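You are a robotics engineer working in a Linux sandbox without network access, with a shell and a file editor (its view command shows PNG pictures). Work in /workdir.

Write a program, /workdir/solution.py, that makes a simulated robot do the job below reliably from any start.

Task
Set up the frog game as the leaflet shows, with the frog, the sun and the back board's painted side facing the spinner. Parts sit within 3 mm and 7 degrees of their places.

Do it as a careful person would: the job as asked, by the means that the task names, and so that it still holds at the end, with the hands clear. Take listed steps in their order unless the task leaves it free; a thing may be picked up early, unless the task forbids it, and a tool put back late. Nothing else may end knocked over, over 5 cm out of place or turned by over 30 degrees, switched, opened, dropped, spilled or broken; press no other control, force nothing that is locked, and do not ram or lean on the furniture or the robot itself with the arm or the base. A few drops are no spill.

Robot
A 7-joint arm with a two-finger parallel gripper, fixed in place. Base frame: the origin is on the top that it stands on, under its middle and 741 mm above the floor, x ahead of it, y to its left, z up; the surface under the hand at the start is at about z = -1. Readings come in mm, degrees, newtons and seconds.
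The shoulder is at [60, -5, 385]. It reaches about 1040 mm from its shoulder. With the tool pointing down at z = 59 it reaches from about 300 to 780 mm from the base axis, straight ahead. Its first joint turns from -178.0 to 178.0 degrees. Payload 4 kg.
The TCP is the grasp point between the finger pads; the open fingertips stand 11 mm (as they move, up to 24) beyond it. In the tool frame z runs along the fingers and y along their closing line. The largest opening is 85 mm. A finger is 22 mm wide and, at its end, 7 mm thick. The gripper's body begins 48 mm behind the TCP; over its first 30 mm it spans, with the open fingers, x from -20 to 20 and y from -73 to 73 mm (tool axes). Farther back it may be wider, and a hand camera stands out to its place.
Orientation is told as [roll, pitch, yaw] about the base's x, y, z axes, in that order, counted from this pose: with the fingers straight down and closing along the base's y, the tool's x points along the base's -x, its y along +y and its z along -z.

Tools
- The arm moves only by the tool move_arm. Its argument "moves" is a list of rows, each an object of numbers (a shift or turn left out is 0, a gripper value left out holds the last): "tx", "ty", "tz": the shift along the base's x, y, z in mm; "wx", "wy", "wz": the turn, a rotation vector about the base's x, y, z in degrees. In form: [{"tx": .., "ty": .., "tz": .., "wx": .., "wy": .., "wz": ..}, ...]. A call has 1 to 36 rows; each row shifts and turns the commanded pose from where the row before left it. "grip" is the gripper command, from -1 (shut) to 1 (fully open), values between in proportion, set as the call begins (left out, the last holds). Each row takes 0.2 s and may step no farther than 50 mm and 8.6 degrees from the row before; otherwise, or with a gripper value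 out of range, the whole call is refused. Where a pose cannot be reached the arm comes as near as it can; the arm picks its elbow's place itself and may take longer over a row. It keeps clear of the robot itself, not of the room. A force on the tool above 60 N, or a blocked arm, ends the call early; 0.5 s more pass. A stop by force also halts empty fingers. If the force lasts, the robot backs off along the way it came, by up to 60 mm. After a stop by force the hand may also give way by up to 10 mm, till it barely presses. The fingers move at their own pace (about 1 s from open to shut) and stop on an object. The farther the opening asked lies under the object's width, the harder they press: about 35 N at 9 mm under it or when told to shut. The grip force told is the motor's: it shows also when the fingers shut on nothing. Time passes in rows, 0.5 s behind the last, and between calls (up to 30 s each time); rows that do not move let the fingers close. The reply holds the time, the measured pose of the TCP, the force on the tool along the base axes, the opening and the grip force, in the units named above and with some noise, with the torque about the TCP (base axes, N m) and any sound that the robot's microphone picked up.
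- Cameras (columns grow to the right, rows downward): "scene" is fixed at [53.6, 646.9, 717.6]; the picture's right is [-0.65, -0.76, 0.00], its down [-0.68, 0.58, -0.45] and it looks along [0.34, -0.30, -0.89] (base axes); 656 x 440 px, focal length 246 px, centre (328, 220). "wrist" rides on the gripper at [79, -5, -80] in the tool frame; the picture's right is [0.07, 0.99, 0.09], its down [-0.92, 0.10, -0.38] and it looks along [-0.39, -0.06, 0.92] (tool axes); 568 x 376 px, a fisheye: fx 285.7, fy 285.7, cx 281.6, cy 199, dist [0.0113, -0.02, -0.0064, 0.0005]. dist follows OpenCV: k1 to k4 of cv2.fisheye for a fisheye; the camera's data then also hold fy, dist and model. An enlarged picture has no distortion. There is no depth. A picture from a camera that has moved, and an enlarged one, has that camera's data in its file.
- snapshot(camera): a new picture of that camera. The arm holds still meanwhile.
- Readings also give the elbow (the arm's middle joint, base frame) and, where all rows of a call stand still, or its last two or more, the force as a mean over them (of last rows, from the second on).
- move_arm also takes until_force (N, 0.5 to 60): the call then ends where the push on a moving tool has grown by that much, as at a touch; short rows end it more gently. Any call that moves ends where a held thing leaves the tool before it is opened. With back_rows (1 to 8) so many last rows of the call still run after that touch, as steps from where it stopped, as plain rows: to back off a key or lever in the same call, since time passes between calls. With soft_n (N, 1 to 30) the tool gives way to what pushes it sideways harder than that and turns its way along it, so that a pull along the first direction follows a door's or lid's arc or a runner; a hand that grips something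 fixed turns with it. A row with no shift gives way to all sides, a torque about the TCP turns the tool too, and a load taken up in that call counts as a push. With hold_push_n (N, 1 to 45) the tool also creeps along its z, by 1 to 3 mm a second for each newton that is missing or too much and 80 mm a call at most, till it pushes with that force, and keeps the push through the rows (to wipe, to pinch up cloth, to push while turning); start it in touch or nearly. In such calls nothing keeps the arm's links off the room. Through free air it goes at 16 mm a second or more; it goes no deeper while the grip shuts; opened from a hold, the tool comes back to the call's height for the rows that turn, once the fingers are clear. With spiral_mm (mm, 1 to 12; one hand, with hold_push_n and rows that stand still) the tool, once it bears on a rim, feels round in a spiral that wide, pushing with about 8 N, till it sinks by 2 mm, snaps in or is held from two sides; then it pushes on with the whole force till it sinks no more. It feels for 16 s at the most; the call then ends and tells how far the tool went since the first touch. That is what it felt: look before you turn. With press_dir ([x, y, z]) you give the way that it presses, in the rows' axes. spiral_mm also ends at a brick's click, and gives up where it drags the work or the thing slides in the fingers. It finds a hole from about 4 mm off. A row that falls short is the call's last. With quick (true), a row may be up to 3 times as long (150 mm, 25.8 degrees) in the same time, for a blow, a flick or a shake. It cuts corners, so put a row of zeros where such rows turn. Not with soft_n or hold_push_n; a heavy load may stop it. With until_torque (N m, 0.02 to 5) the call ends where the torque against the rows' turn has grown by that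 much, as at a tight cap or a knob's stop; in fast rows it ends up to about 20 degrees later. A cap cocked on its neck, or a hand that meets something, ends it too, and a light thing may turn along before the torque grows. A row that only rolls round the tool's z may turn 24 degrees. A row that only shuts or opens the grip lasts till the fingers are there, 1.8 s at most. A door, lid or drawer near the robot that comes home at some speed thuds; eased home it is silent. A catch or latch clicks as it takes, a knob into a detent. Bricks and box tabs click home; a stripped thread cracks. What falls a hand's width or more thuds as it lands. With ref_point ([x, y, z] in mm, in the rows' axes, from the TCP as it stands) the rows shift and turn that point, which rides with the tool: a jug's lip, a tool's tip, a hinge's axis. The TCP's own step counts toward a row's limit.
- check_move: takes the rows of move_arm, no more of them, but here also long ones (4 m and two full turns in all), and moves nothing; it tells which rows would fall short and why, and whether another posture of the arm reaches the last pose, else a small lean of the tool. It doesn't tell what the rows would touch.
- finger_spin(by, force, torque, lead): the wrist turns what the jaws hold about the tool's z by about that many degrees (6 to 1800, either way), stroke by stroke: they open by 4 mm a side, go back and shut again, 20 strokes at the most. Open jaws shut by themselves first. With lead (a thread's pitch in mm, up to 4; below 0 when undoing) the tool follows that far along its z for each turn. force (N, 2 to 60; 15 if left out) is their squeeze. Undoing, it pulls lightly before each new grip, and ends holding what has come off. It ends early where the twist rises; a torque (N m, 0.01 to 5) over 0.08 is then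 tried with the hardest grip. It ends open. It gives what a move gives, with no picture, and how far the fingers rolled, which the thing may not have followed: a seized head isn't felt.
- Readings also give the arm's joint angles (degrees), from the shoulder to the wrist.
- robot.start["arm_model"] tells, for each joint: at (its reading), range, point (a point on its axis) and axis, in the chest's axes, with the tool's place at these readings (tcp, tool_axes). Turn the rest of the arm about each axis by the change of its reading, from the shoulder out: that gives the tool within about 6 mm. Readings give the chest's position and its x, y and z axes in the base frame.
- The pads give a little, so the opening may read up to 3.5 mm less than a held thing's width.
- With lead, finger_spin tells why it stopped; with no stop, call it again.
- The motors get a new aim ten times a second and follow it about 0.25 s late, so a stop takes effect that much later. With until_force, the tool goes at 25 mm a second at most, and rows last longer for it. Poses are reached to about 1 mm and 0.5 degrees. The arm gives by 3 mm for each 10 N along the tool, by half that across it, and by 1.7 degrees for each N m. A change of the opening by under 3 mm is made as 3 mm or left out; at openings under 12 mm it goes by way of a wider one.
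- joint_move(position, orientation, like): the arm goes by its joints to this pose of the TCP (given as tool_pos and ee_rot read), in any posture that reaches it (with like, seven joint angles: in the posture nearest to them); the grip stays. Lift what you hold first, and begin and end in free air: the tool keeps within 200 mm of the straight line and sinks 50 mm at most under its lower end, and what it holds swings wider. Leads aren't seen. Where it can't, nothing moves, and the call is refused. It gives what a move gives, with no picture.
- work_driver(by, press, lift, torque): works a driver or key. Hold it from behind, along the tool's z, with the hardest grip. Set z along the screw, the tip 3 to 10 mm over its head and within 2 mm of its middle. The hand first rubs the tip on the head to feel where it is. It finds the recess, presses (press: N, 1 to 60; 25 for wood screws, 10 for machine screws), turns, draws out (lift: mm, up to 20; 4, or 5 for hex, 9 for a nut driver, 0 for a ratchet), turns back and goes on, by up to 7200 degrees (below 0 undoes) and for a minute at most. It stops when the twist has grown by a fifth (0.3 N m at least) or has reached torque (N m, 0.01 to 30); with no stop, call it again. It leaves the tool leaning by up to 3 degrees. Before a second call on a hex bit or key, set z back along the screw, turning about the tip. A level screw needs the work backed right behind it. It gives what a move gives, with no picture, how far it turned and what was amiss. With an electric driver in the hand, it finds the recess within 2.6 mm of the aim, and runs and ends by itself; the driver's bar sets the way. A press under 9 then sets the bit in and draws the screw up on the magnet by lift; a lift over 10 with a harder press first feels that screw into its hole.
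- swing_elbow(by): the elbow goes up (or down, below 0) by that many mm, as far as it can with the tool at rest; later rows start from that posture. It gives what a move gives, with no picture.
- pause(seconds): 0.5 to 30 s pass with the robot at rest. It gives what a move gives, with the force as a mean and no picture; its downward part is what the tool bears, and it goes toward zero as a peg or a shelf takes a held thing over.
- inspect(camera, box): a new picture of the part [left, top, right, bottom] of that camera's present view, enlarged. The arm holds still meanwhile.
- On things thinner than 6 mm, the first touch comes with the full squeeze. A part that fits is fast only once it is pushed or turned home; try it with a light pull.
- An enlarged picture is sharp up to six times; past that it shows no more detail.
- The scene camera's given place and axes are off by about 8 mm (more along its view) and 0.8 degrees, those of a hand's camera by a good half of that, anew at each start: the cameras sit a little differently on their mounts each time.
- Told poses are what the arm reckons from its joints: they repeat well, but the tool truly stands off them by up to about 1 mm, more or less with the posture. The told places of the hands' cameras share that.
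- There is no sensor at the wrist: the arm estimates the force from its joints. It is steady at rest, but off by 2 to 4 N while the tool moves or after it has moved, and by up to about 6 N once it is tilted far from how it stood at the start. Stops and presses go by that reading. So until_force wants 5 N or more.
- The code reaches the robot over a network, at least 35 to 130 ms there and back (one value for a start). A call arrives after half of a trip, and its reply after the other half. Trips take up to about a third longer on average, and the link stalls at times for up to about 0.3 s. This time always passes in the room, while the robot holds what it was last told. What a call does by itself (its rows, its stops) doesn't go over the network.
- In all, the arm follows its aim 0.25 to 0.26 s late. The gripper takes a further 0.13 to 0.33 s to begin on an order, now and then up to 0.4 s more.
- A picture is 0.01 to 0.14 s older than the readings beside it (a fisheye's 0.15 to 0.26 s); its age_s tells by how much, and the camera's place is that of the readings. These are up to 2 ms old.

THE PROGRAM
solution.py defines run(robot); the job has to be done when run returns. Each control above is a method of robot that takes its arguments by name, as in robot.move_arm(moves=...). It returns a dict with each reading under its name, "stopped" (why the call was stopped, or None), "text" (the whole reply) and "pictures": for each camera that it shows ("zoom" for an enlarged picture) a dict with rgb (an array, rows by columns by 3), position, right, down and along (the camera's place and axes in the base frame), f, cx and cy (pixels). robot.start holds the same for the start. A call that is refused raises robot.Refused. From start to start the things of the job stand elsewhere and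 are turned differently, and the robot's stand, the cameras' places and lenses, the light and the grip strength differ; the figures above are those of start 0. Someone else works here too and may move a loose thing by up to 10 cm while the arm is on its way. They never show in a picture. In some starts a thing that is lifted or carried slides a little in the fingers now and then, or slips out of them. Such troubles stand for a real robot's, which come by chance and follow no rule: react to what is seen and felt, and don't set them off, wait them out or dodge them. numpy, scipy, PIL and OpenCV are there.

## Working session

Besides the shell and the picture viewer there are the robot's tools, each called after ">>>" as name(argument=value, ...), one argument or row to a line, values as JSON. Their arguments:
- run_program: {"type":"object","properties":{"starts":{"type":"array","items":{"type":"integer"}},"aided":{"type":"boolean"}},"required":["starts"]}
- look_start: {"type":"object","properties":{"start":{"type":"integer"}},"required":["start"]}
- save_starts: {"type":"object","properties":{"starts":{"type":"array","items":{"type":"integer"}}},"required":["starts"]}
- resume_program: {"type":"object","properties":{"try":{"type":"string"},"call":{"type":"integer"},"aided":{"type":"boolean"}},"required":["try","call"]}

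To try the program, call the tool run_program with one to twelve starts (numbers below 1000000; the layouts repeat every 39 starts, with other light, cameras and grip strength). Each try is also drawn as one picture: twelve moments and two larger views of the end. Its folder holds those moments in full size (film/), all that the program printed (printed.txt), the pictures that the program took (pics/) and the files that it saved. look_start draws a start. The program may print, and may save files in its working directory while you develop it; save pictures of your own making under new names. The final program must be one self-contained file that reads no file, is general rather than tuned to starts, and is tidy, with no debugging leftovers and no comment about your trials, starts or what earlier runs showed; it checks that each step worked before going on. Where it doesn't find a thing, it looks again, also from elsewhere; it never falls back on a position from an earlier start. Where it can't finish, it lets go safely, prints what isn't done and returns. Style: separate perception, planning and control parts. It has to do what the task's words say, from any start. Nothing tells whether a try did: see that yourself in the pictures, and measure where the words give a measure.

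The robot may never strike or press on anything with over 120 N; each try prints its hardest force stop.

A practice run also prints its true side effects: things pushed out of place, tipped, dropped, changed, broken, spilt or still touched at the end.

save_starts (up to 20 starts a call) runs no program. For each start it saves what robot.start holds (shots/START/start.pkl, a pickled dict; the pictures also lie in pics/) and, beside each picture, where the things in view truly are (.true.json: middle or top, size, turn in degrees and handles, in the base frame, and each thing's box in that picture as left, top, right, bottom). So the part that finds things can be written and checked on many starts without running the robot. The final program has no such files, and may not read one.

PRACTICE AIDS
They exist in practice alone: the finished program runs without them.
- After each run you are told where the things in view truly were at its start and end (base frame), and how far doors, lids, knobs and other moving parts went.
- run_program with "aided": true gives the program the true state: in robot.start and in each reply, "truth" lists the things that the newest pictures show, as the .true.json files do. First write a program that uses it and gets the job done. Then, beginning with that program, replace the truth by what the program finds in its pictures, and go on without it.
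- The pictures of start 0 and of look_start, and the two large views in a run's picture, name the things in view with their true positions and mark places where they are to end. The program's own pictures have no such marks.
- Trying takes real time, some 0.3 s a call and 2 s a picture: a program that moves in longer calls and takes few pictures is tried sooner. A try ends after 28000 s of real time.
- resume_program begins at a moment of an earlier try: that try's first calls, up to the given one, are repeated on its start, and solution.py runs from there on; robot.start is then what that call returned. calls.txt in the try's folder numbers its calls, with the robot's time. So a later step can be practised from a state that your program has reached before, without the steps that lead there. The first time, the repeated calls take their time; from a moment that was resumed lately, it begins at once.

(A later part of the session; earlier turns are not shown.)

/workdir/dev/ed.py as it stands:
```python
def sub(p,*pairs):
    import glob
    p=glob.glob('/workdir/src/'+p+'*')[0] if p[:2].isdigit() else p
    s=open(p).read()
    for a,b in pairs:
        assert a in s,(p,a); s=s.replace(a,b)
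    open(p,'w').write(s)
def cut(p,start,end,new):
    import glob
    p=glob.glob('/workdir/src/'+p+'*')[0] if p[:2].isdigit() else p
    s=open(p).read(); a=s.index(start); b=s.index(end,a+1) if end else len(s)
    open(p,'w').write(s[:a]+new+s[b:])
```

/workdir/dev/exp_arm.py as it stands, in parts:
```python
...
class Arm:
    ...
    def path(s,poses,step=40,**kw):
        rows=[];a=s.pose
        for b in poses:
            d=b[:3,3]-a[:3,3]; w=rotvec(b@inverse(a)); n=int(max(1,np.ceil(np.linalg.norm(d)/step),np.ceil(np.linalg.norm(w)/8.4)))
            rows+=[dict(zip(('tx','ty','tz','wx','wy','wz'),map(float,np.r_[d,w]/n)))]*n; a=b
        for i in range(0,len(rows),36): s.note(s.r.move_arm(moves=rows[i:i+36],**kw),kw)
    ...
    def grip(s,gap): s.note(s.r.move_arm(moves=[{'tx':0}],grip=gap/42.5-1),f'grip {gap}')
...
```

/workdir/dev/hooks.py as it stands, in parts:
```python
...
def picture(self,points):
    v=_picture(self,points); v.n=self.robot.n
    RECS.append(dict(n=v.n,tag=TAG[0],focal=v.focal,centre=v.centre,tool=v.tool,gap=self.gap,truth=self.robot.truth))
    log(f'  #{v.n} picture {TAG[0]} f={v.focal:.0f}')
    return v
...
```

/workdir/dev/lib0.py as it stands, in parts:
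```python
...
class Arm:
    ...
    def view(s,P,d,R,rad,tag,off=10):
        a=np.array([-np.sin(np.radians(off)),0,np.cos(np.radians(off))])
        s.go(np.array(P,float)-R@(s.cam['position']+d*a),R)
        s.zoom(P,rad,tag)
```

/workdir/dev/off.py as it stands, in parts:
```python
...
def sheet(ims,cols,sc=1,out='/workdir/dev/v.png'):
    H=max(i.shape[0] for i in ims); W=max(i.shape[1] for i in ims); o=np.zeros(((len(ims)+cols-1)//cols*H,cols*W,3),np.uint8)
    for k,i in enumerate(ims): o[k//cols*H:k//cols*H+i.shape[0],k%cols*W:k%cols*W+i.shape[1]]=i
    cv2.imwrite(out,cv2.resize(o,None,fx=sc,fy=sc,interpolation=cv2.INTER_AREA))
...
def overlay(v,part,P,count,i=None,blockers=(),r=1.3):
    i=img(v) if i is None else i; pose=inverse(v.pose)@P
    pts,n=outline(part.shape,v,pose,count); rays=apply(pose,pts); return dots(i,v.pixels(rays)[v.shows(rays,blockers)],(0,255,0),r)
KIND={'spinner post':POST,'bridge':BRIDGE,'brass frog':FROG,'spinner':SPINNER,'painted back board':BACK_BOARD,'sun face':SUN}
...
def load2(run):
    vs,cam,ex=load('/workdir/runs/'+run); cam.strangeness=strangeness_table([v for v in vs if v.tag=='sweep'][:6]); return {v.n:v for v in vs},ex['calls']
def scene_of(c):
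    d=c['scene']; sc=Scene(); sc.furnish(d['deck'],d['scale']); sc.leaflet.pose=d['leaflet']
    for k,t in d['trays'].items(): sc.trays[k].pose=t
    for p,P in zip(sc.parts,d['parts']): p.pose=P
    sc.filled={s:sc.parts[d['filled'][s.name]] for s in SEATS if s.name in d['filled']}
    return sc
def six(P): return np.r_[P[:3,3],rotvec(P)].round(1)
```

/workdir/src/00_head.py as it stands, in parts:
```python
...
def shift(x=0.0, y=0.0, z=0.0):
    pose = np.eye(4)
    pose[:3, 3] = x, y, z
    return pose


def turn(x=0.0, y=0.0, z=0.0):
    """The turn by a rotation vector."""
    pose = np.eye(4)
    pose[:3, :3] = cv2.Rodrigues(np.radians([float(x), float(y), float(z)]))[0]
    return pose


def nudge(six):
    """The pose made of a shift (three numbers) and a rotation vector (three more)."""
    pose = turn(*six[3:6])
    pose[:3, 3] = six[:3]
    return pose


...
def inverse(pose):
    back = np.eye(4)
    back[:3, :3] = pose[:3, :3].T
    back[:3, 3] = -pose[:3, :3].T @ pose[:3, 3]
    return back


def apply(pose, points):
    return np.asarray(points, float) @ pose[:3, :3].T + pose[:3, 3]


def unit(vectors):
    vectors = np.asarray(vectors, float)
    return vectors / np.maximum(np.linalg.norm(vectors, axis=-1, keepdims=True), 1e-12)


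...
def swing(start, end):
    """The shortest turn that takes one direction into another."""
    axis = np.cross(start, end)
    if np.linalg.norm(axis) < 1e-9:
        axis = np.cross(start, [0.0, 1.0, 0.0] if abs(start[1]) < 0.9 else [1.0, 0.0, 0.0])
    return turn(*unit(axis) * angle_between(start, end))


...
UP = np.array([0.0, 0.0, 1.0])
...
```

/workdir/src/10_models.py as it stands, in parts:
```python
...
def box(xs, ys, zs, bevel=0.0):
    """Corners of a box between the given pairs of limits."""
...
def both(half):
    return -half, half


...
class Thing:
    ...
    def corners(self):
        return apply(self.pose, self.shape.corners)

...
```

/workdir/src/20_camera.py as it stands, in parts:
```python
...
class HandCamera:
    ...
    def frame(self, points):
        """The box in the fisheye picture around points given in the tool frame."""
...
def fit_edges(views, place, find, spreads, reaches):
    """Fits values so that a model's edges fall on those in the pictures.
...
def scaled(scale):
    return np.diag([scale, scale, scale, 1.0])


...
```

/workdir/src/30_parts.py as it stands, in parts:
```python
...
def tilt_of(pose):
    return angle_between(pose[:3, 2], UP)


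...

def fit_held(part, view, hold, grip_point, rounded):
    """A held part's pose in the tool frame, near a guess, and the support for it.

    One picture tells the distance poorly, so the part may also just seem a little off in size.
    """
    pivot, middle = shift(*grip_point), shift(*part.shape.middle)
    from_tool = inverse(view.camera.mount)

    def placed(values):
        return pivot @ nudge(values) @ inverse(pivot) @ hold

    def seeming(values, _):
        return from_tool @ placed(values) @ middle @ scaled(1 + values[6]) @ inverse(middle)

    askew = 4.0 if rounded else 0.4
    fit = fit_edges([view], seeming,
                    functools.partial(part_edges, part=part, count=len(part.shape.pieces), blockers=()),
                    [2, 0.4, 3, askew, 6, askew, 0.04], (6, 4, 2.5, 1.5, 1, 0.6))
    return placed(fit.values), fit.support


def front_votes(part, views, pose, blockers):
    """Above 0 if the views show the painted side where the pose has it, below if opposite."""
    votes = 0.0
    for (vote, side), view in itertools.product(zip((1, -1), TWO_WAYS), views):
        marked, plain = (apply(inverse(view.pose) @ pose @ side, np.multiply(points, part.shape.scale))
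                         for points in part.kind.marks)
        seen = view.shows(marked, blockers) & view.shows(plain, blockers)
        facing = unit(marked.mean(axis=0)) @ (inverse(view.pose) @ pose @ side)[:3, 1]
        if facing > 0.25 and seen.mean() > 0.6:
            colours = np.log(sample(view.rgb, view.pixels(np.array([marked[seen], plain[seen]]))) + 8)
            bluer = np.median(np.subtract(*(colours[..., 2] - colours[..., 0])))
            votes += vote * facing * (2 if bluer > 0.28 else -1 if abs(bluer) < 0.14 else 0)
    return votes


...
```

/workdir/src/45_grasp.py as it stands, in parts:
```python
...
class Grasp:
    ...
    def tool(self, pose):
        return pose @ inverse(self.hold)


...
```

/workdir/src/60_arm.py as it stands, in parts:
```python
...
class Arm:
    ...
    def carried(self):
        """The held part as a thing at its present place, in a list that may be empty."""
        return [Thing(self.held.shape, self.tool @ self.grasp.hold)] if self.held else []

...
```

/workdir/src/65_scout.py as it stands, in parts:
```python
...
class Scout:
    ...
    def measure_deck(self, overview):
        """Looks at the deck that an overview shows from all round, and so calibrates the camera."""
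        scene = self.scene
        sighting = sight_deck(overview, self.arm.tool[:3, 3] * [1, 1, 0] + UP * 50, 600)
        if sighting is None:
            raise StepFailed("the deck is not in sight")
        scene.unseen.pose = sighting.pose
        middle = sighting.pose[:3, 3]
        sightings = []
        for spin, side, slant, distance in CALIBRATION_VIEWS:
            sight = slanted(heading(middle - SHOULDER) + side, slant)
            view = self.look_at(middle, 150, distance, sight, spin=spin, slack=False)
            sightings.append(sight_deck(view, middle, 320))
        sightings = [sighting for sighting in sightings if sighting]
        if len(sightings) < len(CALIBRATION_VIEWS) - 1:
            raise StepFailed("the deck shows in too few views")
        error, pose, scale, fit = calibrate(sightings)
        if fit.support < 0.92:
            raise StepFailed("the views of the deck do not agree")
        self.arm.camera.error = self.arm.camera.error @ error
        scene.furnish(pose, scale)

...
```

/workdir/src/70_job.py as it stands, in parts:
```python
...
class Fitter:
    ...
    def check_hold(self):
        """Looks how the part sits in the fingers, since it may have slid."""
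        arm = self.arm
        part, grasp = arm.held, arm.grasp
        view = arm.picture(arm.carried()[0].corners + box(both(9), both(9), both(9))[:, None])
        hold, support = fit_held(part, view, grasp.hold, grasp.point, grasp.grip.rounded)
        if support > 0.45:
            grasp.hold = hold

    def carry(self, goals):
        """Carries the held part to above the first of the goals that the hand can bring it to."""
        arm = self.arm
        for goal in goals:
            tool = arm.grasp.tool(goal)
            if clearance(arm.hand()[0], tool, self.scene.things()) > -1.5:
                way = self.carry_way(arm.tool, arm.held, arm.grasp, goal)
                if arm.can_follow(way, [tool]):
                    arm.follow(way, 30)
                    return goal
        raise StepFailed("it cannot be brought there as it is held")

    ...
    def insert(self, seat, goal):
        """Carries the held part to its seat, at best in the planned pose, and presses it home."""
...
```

```bash
cd /workdir/dev && cat > t15.py <<'E'
from off import *
def fit_h(part, view, hold, grip_point, spreads, reaches=(6, 4, 2.5, 1.5, 1, 0.6)):
    pivot, middle = shift(*grip_point), shift(*part.shape.middle)
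    from_tool = inverse(view.camera.mount)
    def placed(values): return pivot @ nudge(values) @ inverse(pivot) @ hold
    def seeming(values, _): return shift(*values[7:9]) @ from_tool @ placed(values) @ middle @ scaled(1 + values[6]) @ inverse(middle)
    fit = fit_edges([view], seeming, functools.partial(part_edges, part=part, count=len(part.shape.pieces), blockers=()), spreads, reaches)
    return placed(fit.values), fit
rows=[]
for run in sorted(glob.glob('/workdir/runs/01[46]_*')):
    run=os.path.basename(run)
    if '29' in run: continue
    V,C=load2(run)
    for c in C:
        if c['kind']!='held': continue
        v=V[c['views'][0]]; p=scene_of(c).parts[c['part']]; a=4 if c['rounded'] else .4
        P0,f0=fit_h(p,v,c['guess'],c['point'],[.01,.01,.01,.01,.01,.01,.04,.5,.5],(2,1.5,1,.6))
        P1,f1=fit_h(p,v,c['guess'],c['point'],[2,.4,3,a,6,a,.04,.01,.01])
        d=(P1-c['guess'])[:3,3]
        rows.append(f"{p.kind.name:10s} {run[4:]:9s}{c['n']:4d} fix {f0.support:.2f} cov {f0.coverage:.2f} s{f0.values[6]*100:5.1f} off {f0.values[7:].round(1)} | free {f1.support:.2f} d {d.round(1)} r {f1.values[3:6].round(1)} s{f1.values[6]*100:5.1f}")
for r in sorted(rows):
    if r.split()[0] in sys.argv[1:]: print(' '.join(r.split()))
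E
python3 t15.py frog bridge
```

```text
bridge start0 274 fix 0.99 cov 0.67 s -0.1 off [-0.6 -0.4] | free 1.00 d [ 1. -0.6 -0. ] r [ 0.2 2.4 -0.2] s -0.2
bridge start0 307 fix 0.97 cov 0.70 s 0.1 off [-0.3 -0.1] | free 1.00 d [ 0.5 -0.3 -0.3] r [-0.1 1.6 0.1] s 0.2
bridge start12 258 fix 0.91 cov 0.67 s 0.2 off [-0.7 -0.8] | free 0.98 d [ 1. -0.9 0.1] r [ 0.6 0.6 -0.4] s 0.1
bridge start12 289 fix 0.97 cov 0.65 s 0.3 off [-0.5 -0. ] | free 1.00 d [ 1.1 -0.5 -0.9] r [ 0.2 2.2 -0.1] s -0.5
bridge start13 231 fix 0.97 cov 0.62 s 0.5 off [-0.1 0.6] | free 1.00 d [ 0.5 -0.3 -1.2] r [ 0.4 2.2 -0.1] s -0.3
bridge start13 263 fix 0.85 cov 0.86 s -0.1 off [-0. 0.4] | free 0.85 d [-0.3 -0.1 -0.4] r [-0. -0.3 -0.2] s -0.3
bridge start130 224 fix 0.99 cov 0.63 s 0.4 off [-0.2 0.1] | free 1.00 d [ 1.1 -0.2 -0.8] r [-0. 3. -0.] s -0.1
bridge start130 248 fix 0.99 cov 0.71 s 0.5 off [-0.1 -0.2] | free 0.88 d [-1.7 0.1 -2.4] r [-0.4 -0.8 0.1] s 1.1
bridge start130 281 fix 0.88 cov 0.87 s 0.2 off [-0.2 -0. ] | free 0.87 d [-0.1 -0.2 0. ] r [ 0. -0.2 -0. ] s 0.3
bridge start19 228 fix 1.00 cov 0.64 s 0.8 off [ 0.5 -0.4] | free 1.00 d [ 1.4 0.4 -0.6] r [-0.1 2.3 0.2] s -0.0
bridge start19 330 fix 0.99 cov 0.80 s 0.4 off [ 0.4 -0.9] | free 0.93 d [0.2 0.4 0.1] r [-0.2 1.2 -0. ] s -0.1
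bridge start19 353 fix 0.95 cov 0.87 s -0.0 off [ 0.3 -0.5] | free 0.96 d [0.4 0.2 0.2] r [ 0.4 -0.6 0.3] s 0.1
bridge start19 448 fix 0.94 cov 0.80 s -0.0 off [ 0.4 -0.7] | free 0.95 d [-0.1 0.3 -0.4] r [-0.2 2. -0. ] s -0.8
bridge start19 608 fix 0.98 cov 0.88 s 0.4 off [ 0.3 -0.4] | free 0.98 d [0.5 0.3 0.4] r [0. 0.5 0.1] s 0.2
bridge start19 634 fix 0.99 cov 0.79 s -0.0 off [0.4 0.1] | free 0.99 d [ 0.1 0.4 -0. ] r [-0.1 -0.3 0.2] s -0.1
bridge start19 661 fix 0.95 cov 0.92 s -2.3 off [ 0.1 -1.7] | free 0.96 d [0.6 0.2 1.8] r [0.2 0.1 0.1] s -0.9
bridge start21 218 fix 0.99 cov 0.68 s -0.2 off [-0.1 -0.3] | free 1.00 d [ 1.1 -0. -0.4] r [-0.4 2.2 0.1] s -0.7
bridge start21 250 fix 0.94 cov 0.91 s -0.2 off [-0.3 -0.3] | free 0.93 d [ 0. -0.4 0.1] r [-0. -0.3 -0. ] s -0.2
bridge start22 232 fix 1.00 cov 0.65 s 0.3 off [-0. 0.5] | free 1.00 d [ 0.7 0. -1.2] r [-0.1 2.7 0.1] s -0.6
bridge start22 265 fix 0.94 cov 0.89 s -0.4 off [-0. -0.3] | free 0.94 d [-0.1 -0. 0.2] r [-0. -0.5 0. ] s -0.2
bridge start36 231 fix 0.94 cov 0.66 s -0.7 off [0.1 1.2] | free 1.00 d [-0.6 0.2 -1.8] r [-0.3 1.2 0.1] s -1.3
bridge start36 265 fix 0.97 cov 0.68 s 0.0 off [-0.2 0.6] | free 1.00 d [ 0.6 -0.2 -1.5] r [ 0.3 2.4 -0.2] s -0.7
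bridge start39 316 fix 0.97 cov 0.56 s 0.9 off [-0.1 0.2] | free 0.99 d [ 0.5 -0.2 0.3] r [ 0.3 0.6 -0.1] s -0.2
bridge start39 406 fix 0.95 cov 0.55 s -2.1 off [-0.4 -0.2] | free 0.97 d [-0.3 -0.4 0.9] r [ 0.2 0.4 -0.1] s -1.4
bridge start4 233 fix 0.97 cov 0.57 s 0.5 off [ 0.1 -0.3] | free 1.00 d [ 1.3 -0.1 -0.7] r [ 0.3 2.5 -0. ] s -0.1
bridge start4 265 fix 0.97 cov 0.57 s -0.1 off [0. 0.2] | free 1.00 d [ 0.6 -0.2 -0.7] r [ 0.4 1.6 -0.1] s -0.6
bridge start403 229 fix 1.00 cov 0.61 s 0.7 off [-0.2 0.4] | free 1.00 d [ 0.5 -0.3 -0.8] r [ 0.2 2.2 -0. ] s 0.1
bridge start403 262 fix 0.90 cov 0.80 s 0.2 off [-0.3 0.8] | free 0.89 d [-0.7 -0.2 -0.5] r [-0. -0.2 0. ] s 0.1
bridge start8 243 fix 0.66 cov 0.66 s 0.1 off [-0.3 -0.1] | free 1.00 d [ 2.3 -0.4 1.6] r [ 0.1 2.8 -0. ] s -0.6
bridge start8 276 fix 0.96 cov 0.69 s 0.2 off [-0.3 0.4] | free 1.00 d [ 0. -0.4 -0.4] r [ 0.1 1. -0.1] s 0.2
frog start0 82 fix 0.73 cov 0.90 s -1.6 off [-0.3 -0.9] | free 0.87 d [-0.2 -0.4 1.4] r [ 0.5 -1.1 -0.1] s -0.5
frog start12 87 fix 0.78 cov 0.90 s -1.5 off [-0.4 0.4] | free 0.87 d [-0.6 -0.4 -0.1] r [ 0.1 -1.1 -0.7] s -1.4
frog start13 89 fix 0.86 cov 0.80 s 0.1 off [0. 0.9] | free 0.97 d [-0.1 -0. -1.3] r [-0.2 3.2 -0.3] s -0.9
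frog start130 86 fix 0.91 cov 0.86 s -0.4 off [-0.2 0.1] | free 0.97 d [-0.2 -0.3 0. ] r [1. 0.4 0.4] s -0.5
frog start19 89 fix 0.87 cov 0.97 s -1.4 off [ 0.3 -0.6] | free 0.88 d [-0.1 0.3 0.4] r [ 0.3 -0.9 0.1] s -0.5
frog start21 82 fix 0.83 cov 0.97 s -1.5 off [-0.5 -0. ] | free 0.89 d [-0.7 -0.5 0. ] r [ 0.1 -3.4 1. ] s -1.1
frog start22 90 fix 0.88 cov 0.87 s -1.9 off [0. 0.] | free 0.90 d [-0.5 0. 0.4] r [ 0.1 -0.8 0.1] s -1.4
frog start36 91 fix 0.96 cov 0.92 s -0.4 off [0. 0.3] | free 0.89 d [-0.9 -0.1 -0.6] r [ 0.1 -1.1 0.3] s -1.0
frog start39 87 fix 0.86 cov 0.91 s -1.7 off [-0.2 -0.1] | free 0.90 d [-0.7 -0.2 0.7] r [ 0.3 -0.9 -0. ] s -1.0
frog start4 91 fix 0.86 cov 0.92 s -1.3 off [0.1 0.7] | free 0.84 d [-1.1 0.1 -0.4] r [ 0. -2. 0.6] s -1.0
frog start403 89 fix 0.93 cov 0.88 s -0.4 off [-0.3 0.4] | free 0.96 d [-0.7 -0.3 0.1] r [ 0.3 -0.1 0.2] s -0.2
frog start8 89 fix 0.78 cov 0.91 s -1.0 off [-0.2 0.1] | free 0.74 d [-1.6 0. -0.6] r [-0.8 -3.8 -0. ] s 1.0
frog start91 87 fix 0.87 cov 0.84 s -0.4 off [-0.2 0.7] | free 0.94 d [-0.5 -0.3 -0.7] r [0.6 1.4 0.3] s -0.9
```

```bash
cd /workdir && python3 - <<'E'
import sys; sys.path.insert(0,'/workdir/dev')
from ed import *
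sub('65',("if fit.support < 0.92:","if fit.support < 0.78:"))
cut('30','def fit_held','def front_votes','''def fit_held(part, view, hold, grip_point, spreads, reaches):
    """A held part's pose in the tool frame, near a guess, as (support, pose).

    One picture tells the distance poorly, so the part may also just seem a little off in size.
    """
    pivot, middle = shift(*grip_point), shift(*part.shape.middle)
    from_tool = inverse(view.camera.mount)

    def placed(values):
        return pivot @ nudge(values) @ inverse(pivot) @ hold

    def seeming(values, _):
        return from_tool @ placed(values) @ middle @ scaled(1 + values[6]) @ inverse(middle)

    fit = fit_edges([view], seeming,
                    functools.partial(part_edges, part=part, count=len(part.shape.pieces), blockers=()),
                    [*spreads, 0.04], reaches)
    return fit.support, placed(fit.values)


def hold_seen(part, view, grasp):
    """How a part sits in the fingers: as it was taken, unless the view shows that it has slid."""
    kept = fit_held(part, view, grasp.hold, grasp.point, [0.4] * 3 + [0.01] * 3, (2, 1.5, 1, 0.6))[0]
    best = (max(kept + 0.13, 0.5), grasp.hold)
    askew = 4.0 if grasp.grip.rounded else 0.4
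    down, pivot = unit(-view.tool[2, :3] * [1, 0, 1]), shift(*grasp.point)
    for swung, slid in itertools.product((0, -15, 15, -30, 30, -45, 45), range(0, 25, 6)):
        if best[0] > 0.85:
            break
        guess = shift(*down * slid) @ pivot @ turn(y=swung) @ inverse(pivot) @ grasp.hold
        support, hold = fit_held(part, view, guess, grasp.point, [2, 0.4, 3, askew, 6, askew],
                                 (6, 4, 2.5, 1.5, 1, 0.6))
        best = max(best, (support - slid / 300 - abs(swung) / 400, hold), key=first_of)
    return best[1]


''')
cut('70','        part, grasp = arm.held, arm.grasp\n','    def carry(self','''        view = arm.picture(arm.carried()[0].corners + box(both(12), both(12), (-22, 9))[:, None])
        arm.grasp.hold = hold_seen(arm.held, view, arm.grasp)

''')
E
cd dev; cat > t15.py <<'E'
from off import *
for run in sorted(glob.glob('/workdir/runs/'+sys.argv[1])):
    run=os.path.basename(run)
    if run=='016_start29': continue
    V,C=load2(run)
    for c in C:
        if c['kind']!='held': continue
        v=V[c['views'][0]]; p=scene_of(c).parts[c['part']]
        t=time.time(); h=hold_seen(p,v,NS(hold=c['guess'],point=c['point'],grip=NS(rounded=c['rounded']))); t=time.time()-t
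        pt=c['point']; d=six(shift(*-pt)@h@inverse(c['guess'])@shift(*pt))
        T=[x for x in v.truth or [] if KIND.get(x['name']) is p.kind]; cs=apply(v.tool@h,p.shape.corners); ce=apply(v.tool@h,(p.shape.corners.min(0)+p.shape.corners.max(0))/2)
        e=min((ce-x['centre'] for x in T),key=np.linalg.norm) if T else np.zeros(3)
        if d.any() or t>.5 or np.abs(e).max()>1.6: print(run,c['n'],p.kind.name,d,f'{t:.1f}s err',e.round(1))
E
python3 t15.py '01[46]_*'
```

```text
014_start0 351 back board [0. 0. 0. 0. 0. 0.] 0.0s err [-0.4 -0.6  3.6]
014_start12 126 post [-0.  0. -0.  0.  0.  0.] 0.0s err [ 0.5  1.  -1.8]
014_start13 161 post [-0.  0.  0.  0.  0.  0.] 0.0s err [0.7 1.8 1.8]
014_start8 209 spinner [-0.  0.  0.  0.  0.  0.] 0.7s err [ 1.5 -0.7 -0.8]
014_start8 243 bridge [ 0.4 -0.3  1.7  0.1  2.8 -0. ] 0.0s err [1.3 1.3 1.3]
014_start8 314 back board [ 1.6 -0.4  4.4  0.  -0.6 -0.1] 0.0s err [-0.3 -0.9  3.1]
016_start130 351 sun [-0.  0.  0.  0.  0.  0.] 0.0s err [-1.  -0.6  4.4]
016_start19 661 bridge [-0.  0. -0.  0.  0.  0.] 0.0s err [ 1.1 -0.5  1.7]
016_start39 156 post [-1.1 -0.4 10.9  0.   3.  -0. ] 0.1s err [3.8 0.9 8.1]
016_start39 169 post [-6.7 -0.6 16.7  0.4 -0.4  0. ] 0.9s err [ 0.3 -0.4 -0.2]
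016_start39 406 bridge [ 0. -0. -0.  0.  0.  0.] 0.0s err [0.1 1.9 3.3]
016_start39 443 back board [ 0. -0.  0.  0.  0.  0.] 0.0s err [ 0.  -0.2  4. ]
016_start403 89 frog [ 0. -0.  0.  0.  0.  0.] 0.0s err [ 0.  -0.1  1.9]
016_start403 160 post [-0.2  0.   0.   0.   5.8 -0. ] 0.8s err [ 0.5 -0.6 -1. ]
```

```bash
cd /workdir/dev; cat > t16.py <<'E'
from off import *
import off
_fe=off.fit_edges; LAST=[None]
def fe(*a): LAST[0]=_fe(*a); return LAST[0]
off.fit_edges=fe
rows=collections.defaultdict(list)
for run in sorted(glob.glob('/workdir/runs/'+sys.argv[1])):
    run=os.path.basename(run)
    if run=='016_start29': continue
    V,C=load2(run)
    for c in C:
        if c['kind']!='held': continue
        v=V[c['views'][0]]; p=scene_of(c).parts[c['part']]; h=c['guess']
        s,_=fit_held(p,v,h,c['point'],[0.4] * 3 + [0.01] * 3, (2, 1.5, 1, 0.6))
        T=[x for x in v.truth or [] if KIND.get(x['name']) is p.kind]; ce=apply(v.tool@h,(p.shape.corners.min(0)+p.shape.corners.max(0))/2)
        e=min((ce-x['centre'] for x in T),key=np.linalg.norm) if T else np.zeros(3)
        rows[p.kind.name].append((LAST[0].values[6]*100,s,e[2],np.hypot(*e[:2])))
for k,r in rows.items(): print(k,' '.join('%.1f/%.2f/z%.0f'%x[:3] for x in sorted(r)))
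E
python3 t16.py '01[46]_*'
```

```text
frog -1.9/0.88/z1 -1.6/0.85/z1 -1.5/0.83/z0 -1.4/0.81/z0 -1.4/0.73/z1 -1.3/0.88/z1 -1.2/0.87/z1 -1.0/0.78/z1 -0.5/0.96/z1 -0.5/0.85/z1 -0.4/0.91/z2 -0.4/0.91/z2 -0.1/0.88/z-0
post -1.7/0.28/z19 -1.6/1.00/z2 -0.8/1.00/z-1 -0.7/0.38/z-1 -0.6/1.00/z1 -0.5/1.00/z0 -0.4/1.00/z1 -0.2/1.00/z-0 -0.2/1.00/z1 -0.1/1.00/z-1 -0.1/1.00/z-0 -0.0/1.00/z-0 0.0/0.99/z-2 0.0/1.00/z1 0.1/1.00/z0 0.1/1.00/z0 0.1/1.00/z0 0.1/1.00/z-1 0.2/0.99/z-1 0.2/0.94/z-0 0.3/0.03/z18 0.5/1.00/z0 0.5/1.00/z1 0.5/1.00/z-1 0.9/1.00/z-1 1.3/1.00/z-0 1.5/1.00/z0
spinner -0.9/1.00/z-1 -0.8/1.00/z0 -0.8/0.99/z-1 -0.8/0.90/z1 -0.7/0.98/z-1 -0.7/0.94/z1 -0.7/0.99/z1 -0.7/0.97/z-0 -0.6/0.62/z-1 -0.2/1.00/z-1 -0.2/1.00/z-0 0.0/1.00/z-1 0.1/0.99/z0 0.2/0.98/z-0 0.6/0.93/z-1
bridge -2.0/0.95/z3 -1.9/0.93/z2 -0.3/0.92/z-1 -0.3/0.93/z1 -0.2/0.84/z-1 -0.2/0.99/z0 -0.2/0.95/z-0 -0.2/0.97/z0 -0.1/0.99/z-0 -0.0/0.99/z0 -0.0/0.97/z-0 0.1/0.95/z-1 0.1/0.94/z0 0.1/0.90/z0 0.1/0.97/z-1 0.1/0.66/z3 0.2/0.88/z1 0.2/0.96/z-1 0.3/0.89/z-1 0.3/1.00/z-0 0.3/0.97/z-1 0.4/0.99/z0 0.4/0.98/z-1 0.5/0.97/z-1 0.5/0.98/z1 0.5/0.98/z0 0.6/0.97/z-0 0.7/1.00/z-0 0.8/1.00/z-1 0.9/0.97/z-1
back board -6.9/0.97/z4 -1.3/1.00/z1 -0.9/0.93/z-0 -0.9/0.75/z4 -0.1/1.00/z0 -0.1/1.00/z-1 -0.0/0.99/z-0 -0.0/1.00/z-0 0.1/0.99/z0 0.1/0.99/z0 0.4/1.00/z-1 2.1/0.57/z7
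sun -0.3/0.76/z4 -0.2/1.00/z1 0.0/1.00/z1 0.0/1.00/z1 0.2/1.00/z-0 0.5/1.00/z-1 0.5/1.00/z-1 0.7/1.00/z0 1.1/0.93/z0 1.6/0.95/z0 1.6/0.73/z1
```

```bash
cd /workdir && python3 - <<'E'
import sys; sys.path.insert(0,'/workdir/dev')
from ed import *
sub('30',("[*spreads, 0.04], reaches)","[*spreads, 0.007], reaches)"))
E
cd dev; python3 t15.py '01[46]_*'
```

```text
014_start0 351 back board [ 1.2 -0.1  4.5 -0.  -0.4 -0.1] 0.0s err [-0.3 -1.  -1. ]
014_start12 126 post [-0.  0. -0.  0.  0.  0.] 0.0s err [ 0.5  1.  -1.8]
014_start13 161 post [-0.  0.  0.  0.  0.  0.] 0.0s err [0.7 1.8 1.8]
014_start8 209 spinner [-0.  0.  0.  0.  0.  0.] 0.8s err [ 1.5 -0.7 -0.8]
014_start8 243 bridge [-0.1 -0.3  2.3  0.1  2.8 -0. ] 0.0s err [1.  1.  0.6]
014_start8 314 back board [ 0.7 -0.3  7.9 -0.  -0.4 -0.1] 0.1s err [ 0.2 -0.2 -0.5]
014_start8 351 sun [ 1.6 -0.3  0.9 -0.  -0.1 -0. ] 0.1s err [0.7 0.3 0.3]
016_start130 351 sun [-0.  0.  0.  0.  0.  0.] 0.0s err [-1.  -0.6  4.4]
016_start19 661 bridge [-0.  0. -0.  0.  0.  0.] 0.0s err [ 1.1 -0.5  1.7]
016_start39 156 post [-6.1  0.1 17.9 -0.2  2.8 -0.1] 0.1s err [0.7 0.2 0.1]
016_start39 169 post [-7.  -0.6 17.2  0.4 -0.6  0. ] 0.8s err [ 0.1 -0.5 -0.8]
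016_start39 406 bridge [ 0. -0. -0.  0.  0.  0.] 0.0s err [0.1 1.9 3.3]
016_start39 443 back board [ 0.3  0.1  4.5 -0.6 -0.4  0.1] 0.0s err [-0.3  0.2 -0.6]
016_start403 89 frog [ 0. -0.  0.  0.  0.  0.] 0.0s err [ 0.  -0.1  1.9]
016_start403 160 post [-4.8  0.3  5.8  0.2  7.4 -0.1] 0.1s err [-0.3 -2.3 -8. ]
```

```bash
cd /workdir/dev; grep -A3 '#160 picture' ../runs/016_start403/log.txt | cut -c1-220; cat > t17.py <<'E'
from off import *
ims=[]
for a in sys.argv[1:]:
    run,n=a.split(':'); V,C=load2(run)
    for c in C:
        if c['kind']=='held' and c['n']==int(n):
            v=V[c['views'][0]]; p=scene_of(c).parts[c['part']]
            h=hold_seen(p,v,NS(hold=c['guess'],point=c['point'],grip=NS(rounded=c['rounded'])))
            ims+=[overlay(v,p,v.tool@H,len(p.shape.pieces),r=1.1) for H in (c['guess'],h)]
sheet(ims,4,.75)
E
python3 t17.py 016_start403:160 016_start130:351 014_start8:209 014_start0:82
```

```text
  #160 picture check_hold f=1369
= fit_held 0.0s post [-0.2  0.   0.   0.   5.8 -0. ] sup=0.84 post c=[437.5 214.4 126. ] yaw=58.2 tilt=5.7 | err [ 0.5 -0.6 -1. ] yaw -122.0 tilt 5
> press_home #160 t=217.9
> lower #160 t=217.9
```

View /workdir/dev/v.png

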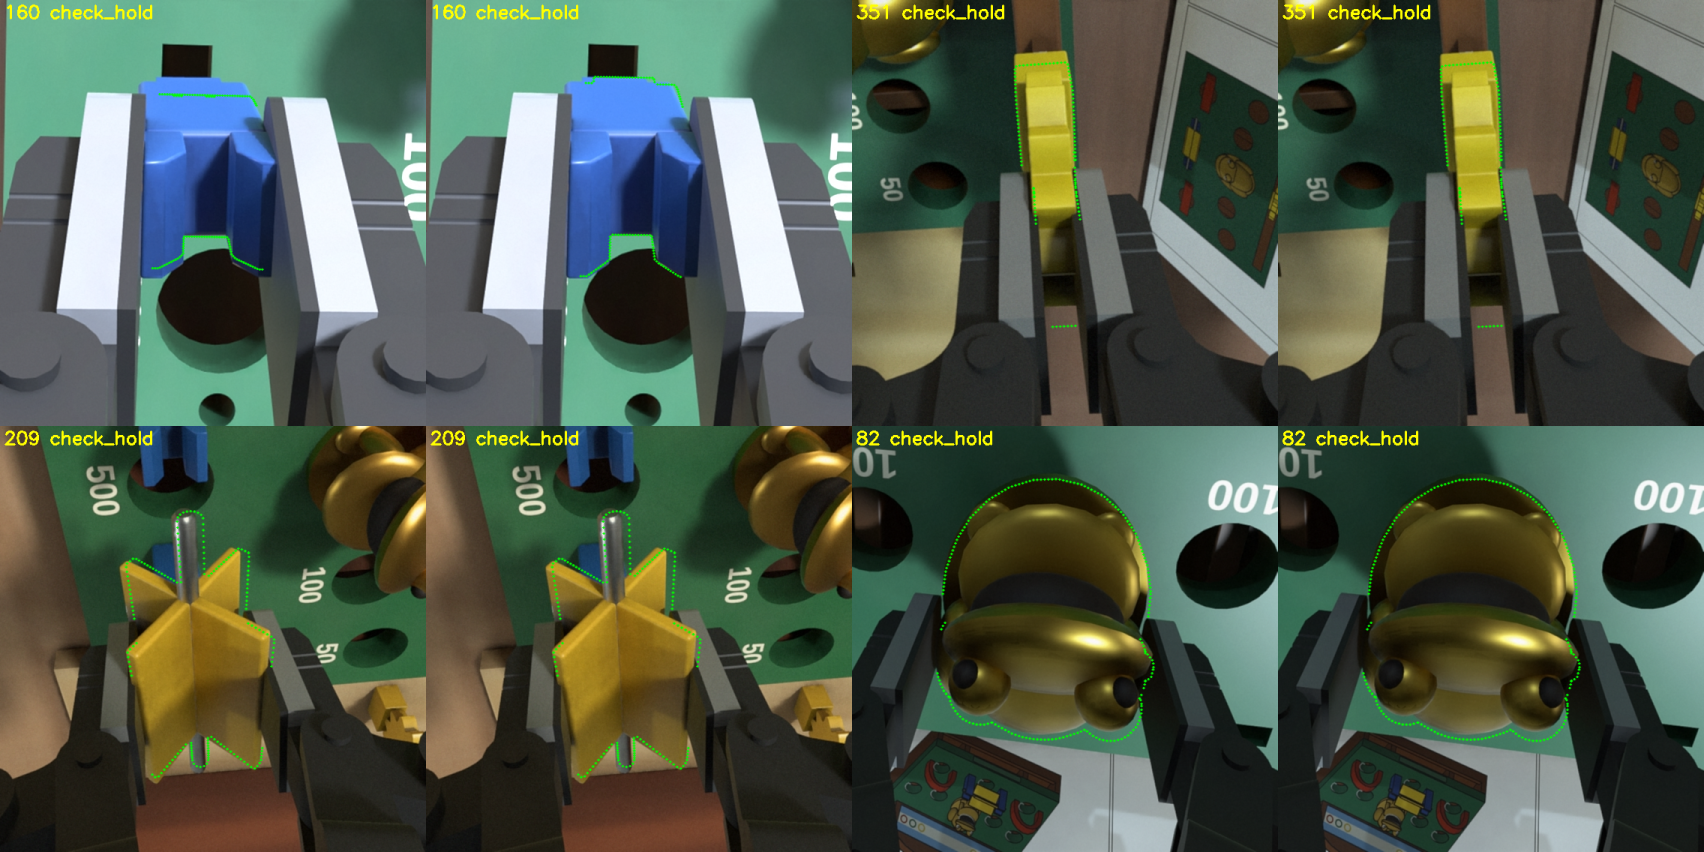

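```bash
cd /workdir && python3 - <<'E'
import sys; sys.path.insert(0,'/workdir/dev')
from ed import *
cut('30','def fit_held','def front_votes','''def fit_held(part, view, hold, pivot, spreads, reaches):
    """A held part's pose in the tool frame, near a guess, as (support, pose).

    The spreads count in the pivot's frame. The part may also just seem a little off in size.
    """
    middle = shift(*part.shape.middle)
    from_tool = inverse(view.camera.mount)

    def placed(values):
        return pivot @ nudge(values) @ inverse(pivot) @ hold

    def seeming(values, _):
        return from_tool @ placed(values) @ middle @ scaled(1 + values[6]) @ inverse(middle)

    fit = fit_edges([view], seeming,
                    functools.partial(part_edges, part=part, count=len(part.shape.pieces), blockers=()),
                    [*spreads, 0.007], reaches)
    return fit.support, placed(fit.values)


def hold_seen(part, view, grasp):
    """How a part sits in the fingers: as taken, unless the view shows it slid down or swung."""
    pivot = shift(*grasp.point) @ swing(UP, -view.tool[2, :3] * [1, 0, 1])
    kept = fit_held(part, view, grasp.hold, pivot, [0.4] * 3 + [0.01] * 3, (2, 1.5, 1, 0.6))[0]
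    best = (max(kept + 0.13, 0.5), grasp.hold)
    askew = 4.0 if grasp.grip.rounded else 0.4
    for swung, slid in itertools.product((0, -15, 15, -30, 30, -45, 45), range(0, 25, 6)):
        guess = pivot @ shift(z=slid) @ turn(y=swung) @ inverse(pivot) @ grasp.hold
        support, hold = fit_held(part, view, guess, pivot, [0.5, 0.4, 3, askew, 6, askew],
                                 (6, 4, 2.5, 1.5, 1, 0.6))
        best = max(best, (support - slid / 300 - abs(swung) / 400, hold), key=first_of)
        if best[0] > 0.8:
            break
    return best[1]


''')
E
cd dev; python3 t15.py '01[46]_*'
```

```text
014_start0 351 back board [ 0.8 -0.1  4.8 -0.  -0.3 -0.1] 0.0s err [-0.3 -0.7 -1.3]
014_start12 126 post [-0.  0. -0.  0.  0.  0.] 0.0s err [ 0.5  1.  -1.8]
014_start13 161 post [-0.  0.  0.  0.  0.  0.] 0.0s err [0.7 1.8 1.8]
014_start8 209 spinner [-0.  0.  0.  0.  0.  0.] 0.7s err [ 1.5 -0.7 -0.8]
014_start8 243 bridge [-0.  -0.3  2.3  0.1  2.8 -0. ] 0.0s err [1.  1.  0.7]
014_start8 314 back board [ 0.2 -0.3  4.7 -0.1 -2.1 -0.1] 0.0s err [0.9 0.6 2.9]
014_start8 351 sun [ 0.3 -0.2  2.2  0.1  0.9  0. ] 0.0s err [-0.1 -0.6 -0.9]
016_start130 351 sun [ 0.1 -0.3  1.2 -0.3  4.1 -0.1] 0.0s err [-0.6  0.5  3.3]
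016_start19 661 bridge [ 0.8  0.1  1.5 -0.1 -2.   0.1] 0.1s err [ 1.  -0.6  0.1]
016_start39 156 post [-3.5  0.  14.9 -0.1  1.6 -0.1] 0.1s err [2.1 0.3 3.6]
016_start39 169 post [-5.6 -0.8 15.6  0.4 -1.7  0.1] 0.7s err [ 0.8 -0.2  1.2]
016_start39 406 bridge [ 0. -0. -0.  0.  0.  0.] 0.0s err [0.1 1.9 3.3]
016_start39 443 back board [ 0.6  0.1  4.5 -0.6 -0.5  0.1] 0.0s err [-0.3  0.  -0.6]
016_start403 89 frog [ 0. -0.  0.  0.  0.  0.] 0.1s err [ 0.  -0.1  1.9]
016_start403 160 post [-0.1  0.  -0.   0.1  5.5 -0. ] 0.0s err [ 0.5 -0.6 -0.9]
```

```bash
cd /workdir/dev; cat > t16.py <<'E'
from off import *
for run in sorted(glob.glob('/workdir/runs/'+sys.argv[1])):
    run=os.path.basename(run)
    if run=='016_start29': continue
    V,C=load2(run)
    for c in C:
        if c['kind']!='held': continue
        v=V[c['views'][0]]; p=scene_of(c).parts[c['part']]; h=c['guess']
        T=[x for x in v.truth or [] if KIND.get(x['name']) is p.kind]; ce=apply(v.tool@h,(p.shape.corners.min(0)+p.shape.corners.max(0))/2)
        if not T: continue
        t=min(T,key=lambda x:np.linalg.norm(ce-x['centre'])); e=t['centre']-ce
        if np.linalg.norm(e)>2.2 or t['tilt']>2: print(run,c['n'],p.kind.name,'world',e.round(1),'tool',(v.tool[:3,:3].T@e).round(1),'down',-v.tool[2,:3].round(2),'tilt',t['tilt'],'prior tilt %.1f'%tilt_of(v.tool@h))
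E
python3 t16.py '01[46]_*'
```

```text
014_start0 351 back board world [ 0.4  0.6 -3.6] tool [-0.1 -0.4  3.6] down [0.12 0.   0.99] tilt 0 prior tilt 0.3
014_start12 258 bridge world [-0.6  0.3  0.8] tool [-0.1 -0.7 -0.8] down [-0.01  0.    1.  ] tilt 3 prior tilt 0.6
014_start13 161 post world [-0.7 -1.8 -1.8] tool [-2.4  0.4  1. ] down [-0.37  0.    0.93] tilt 1 prior tilt 0.2
014_start8 209 spinner world [-1.5  0.7  0.8] tool [-0.7 -1.5 -0.6] down [0.26 0.   0.97] tilt 4 prior tilt 0.3
014_start8 243 bridge world [-0.4  0.  -2.9] tool [-0.2 -0.3  2.9] down [-0. -0.  1.] tilt 1 prior tilt 0.0
014_start8 314 back board world [-0.3 -0.3 -7.5] tool [0.5 0.  7.5] down [ 0.01 -0.    1.  ] tilt 1 prior tilt 0.4
016_start130 351 sun world [ 1.   0.6 -4.4] tool [1.  0.5 4.4] down [ 0. -0.  1.] tilt 1 prior tilt 0.1
016_start19 330 bridge world [0.8 1.4 0.6] tool [ 1.5  0.7 -0.6] down [ 0. -0.  1.] tilt 90 prior tilt 89.8
016_start19 353 bridge world [ 0.5 -0.2 -0. ] tool [ 0.2 -0.5  0. ] down [-0. -0.  1.] tilt 90 prior tilt 89.8
016_start19 448 bridge world [0.7 0.9 0.7] tool [ 0.9  0.6 -0.7] down [0. 0. 1.] tilt 90 prior tilt 89.8
016_start19 608 bridge world [ 0.3  0.4 -0.2] tool [0.4 0.3 0.1] down [0.26 0.01 0.97] tilt 90 prior tilt 90.2
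016_start19 634 bridge world [0.5 0.7 0. ] tool [-0.7 -0.5 -0. ] down [-0.   -0.01  1.  ] tilt 90 prior tilt 89.9
016_start36 231 bridge world [-1.1 -1.5  1.2] tool [-1.9  0.2 -1.2] down [-0. -0.  1.] tilt 0 prior tilt 0.0
016_start39 156 post world [ -1.4  -0.4 -18.9] tool [-6.1  0.2 18. ] down [-0.25 -0.    0.97] tilt 2 prior tilt 0.6
016_start39 169 post world [ -2.4   0.7 -17.7] tool [-7.  -1.1 16.4] down [-0.27 -0.02  0.96] tilt 2 prior tilt 1.0
016_start39 406 bridge world [-0.1 -1.9 -3.3] tool [-2.3 -0.2  3. ] down [-0.13 -0.    0.99] tilt 4 prior tilt 0.1
016_start39 443 back board world [-0.   0.2 -4. ] tool [0.4 0.  3.9] down [0.13 0.   0.99] tilt 0 prior tilt 0.3
016_start403 160 post world [0.1 1.4 0.9] tool [ 1.5 -0.7 -0.4] down [-0.38 -0.    0.92] tilt 5 prior tilt 0.2
```

```bash
cd /workdir && python3 - <<'E'
import sys; sys.path.insert(0,'/workdir/dev')
from ed import *
sub('30',("[0.5, 0.4, 3, askew, 6, askew]","[0.7, 0.4, 7, askew, 3, askew]"),("max(kept + 0.13, 0.5)","max(kept + 0.12, 0.5)"))
E
cd dev; python3 t15.py '01[46]_*'
```

```text
014_start0 351 back board [ 0.9 -0.   5.1 -0.1 -0.4 -0.1] 0.0s err [-0.3 -0.7 -1.6]
014_start12 87 frog [-0.7 -0.3  0.1  0.1 -1.1 -0.6] 0.1s err [-0.4 -0.4  0.2]
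014_start12 126 post [-0.  0. -0.  0.  0.  0.] 0.0s err [ 0.5  1.  -1.8]
014_start13 161 post [-0.  0.  0.  0.  0.  0.] 0.0s err [0.7 1.8 1.8]
014_start4 91 frog [-0.7 -0.1 -0.7 -0.2 -1.9  0.9] 0.1s err [ 0.2 -0.3  1.3]
014_start8 209 spinner [-0.  0.  0.  0.  0.  0.] 0.7s err [ 1.5 -0.7 -0.8]
014_start8 243 bridge [-0.  -0.3  2.4  0.1  2.6 -0. ] 0.0s err [0.9 1.  0.5]
014_start8 314 back board [ 0.3 -0.3  8.1 -0.  -0.3 -0.1] 0.0s err [ 0.4 -0.  -0.6]
014_start8 351 sun [ 0.4 -0.2  2.1  0.1  0.8  0. ] 0.0s err [-0.  -0.5 -0.8]
016_start130 351 sun [ 0.5 -0.2  4.3 -0.3  0.8 -0. ] 0.0s err [-0.7  0.2  0.1]
016_start19 661 bridge [0.6 0.2 1.8 0.1 0.1 0.1] 0.1s err [ 0.4 -0.3 -0.1]
016_start39 156 post [-4.4 -0.1 15.9 -0.2  2.  -0.1] 0.1s err [1.6 0.4 2.4]
016_start39 169 post [-5.5 -0.7 15.5  0.3 -1.6  0. ] 0.6s err [ 0.8 -0.2  1.3]
016_start39 406 bridge [ 0. -0. -0.  0.  0.  0.] 0.0s err [0.1 1.9 3.3]
016_start39 443 back board [ 0.7  0.2  5.1 -0.5 -0.8  0.2] 0.0s err [-0.4  0.1 -1.1]
016_start403 89 frog [ 0. -0.  0.  0.  0.  0.] 0.0s err [ 0.  -0.1  1.9]
016_start403 160 post [-0.   0.  -0.1  0.   5.4 -0. ] 0.0s err [ 0.5 -0.6 -0.8]
```

```bash
cd /workdir; grep -E '^  #(15[4-9]|16[0-9]|170) ' runs/016_start39/log.txt | cut -c1-330; grep '= choose' runs/016_start39/log.txt | sed -n 3p
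```

```text
  #154 217.1 pause {'seconds': 0.5} [227.7, 379.2, 178.8] [0.2, 14.6, -176.6] F [0.5, 0.2, 1.5] gap 14.7 95.1 J [ 97  33  29 117  -4  28 -66] 
  #155 picture find_deck f=369
  #156 picture check_hold f=1139
  #157 219.1 move_ {'moves': 6} [228.6, 378.2, 120.3] [-0.1, 15.3, -176.7] F [0.0, 0.4, 0.5] gap 14.7 94.7 J [ 95  41  26 120  -7  17 -66] 
  #158 219.9 move_ {'moves': 1} [228.6, 378.6, 120.8] [-0.2, 15.3, -176.7] F [0.0, 0.7, 0.6] gap 14.7 95.0 J [ 95  41  26 120  -7  17 -66] 
  #159 220.7 move_ {'moves': 1} [227.7, 378.0, 120.6] [-0.2, 15.4, -176.7] F [0.9, 0.5, 0.5] gap 14.7 94.4 J [ 95  41  26 120  -7  17 -66] 
  #160 221.5 move_ {'moves': 1} [227.9, 379.3, 120.5] [0.0, 15.1, -176.6] F [0.2, 0.0, 4.7] gap 14.7 95.0 J [ 95  41  26 119  -7  18 -66] 
  #161 222.3 move_ {'moves': 1} [228.0, 379.1, 120.5] [-0.1, 15.0, -176.7] F [0.6, 1.2, 2.6] gap 14.7 94.8 J [ 94  41  25 119  -7  18 -66] 
  #162 223.8 move_ {'moves': 9, 'until_force': 14.0} [228.5, 378.6, 120.4] [-0.3, 14.9, -176.9] F [1.2, -0.2, 1.5] gap 14.7 94.6 J [ 94  41  25 120  -7  17 -66] ['stopped in row 4: the force on the tool changed by as much as was asked; the commanded pose now lies on the ro']
  #163 240.8 move_ {'moves': 2, 'hold_push_n': 14.0, 'spiral_mm': 4.5, 'press_dir': [0, 0, -1]} [231.5, 374.8, 119.4] [-1.0, 15.4, -176.8] F [2.7, 4.7, 8.0] gap 14.7 94.8 J [ 94  41  25 121  -7  15 -65] ['the tool went since the first touch: [3.3, -4.5, -1.0]']
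  #164 241.8 move_ {'moves': 2} [230.1, 372.4, 132.0] [-1.0, 14.9, -177.0] F [0.9, 3.7, 2.4] gap 14.7 93.9 J [ 94  39  26 121  -7  17 -65] 
  #166 243.5 move_ {'moves': 5} [228.2, 375.7, 177.2] [1.2, 15.5, -176.5] F [0.6, 0.2, 1.3] gap 14.7 94.7 J [ 99  34  31 117  -4  28 -67] 
  #167 244.6 pause {'seconds': 0.5} [228.3, 375.3, 177.2] [1.1, 15.5, -176.6] F [0.7, 0.1, 1.2] gap 14.7 94.6 J [ 99  34  31 118  -4  28 -67] 
  #168 picture find_deck f=367
  #169 picture check_hold f=1144
  #170 246.8 move_ {'moves': 7} [229.3, 382.2, 132.3] [-0.5, 15.2, -176.9] F [-0.3, -2.3, 28.6] gap 14.7 94.6 J [ 95  40  27 119  -7  19 -65] 
= choose cost 1.3 (0, 0, 25) (1, 0, 0) gcost 0.0 open 28 pick [694.  69.  59.   3. -15.  13.] put [384.  77. 101. -14.  -4. -73.]
```

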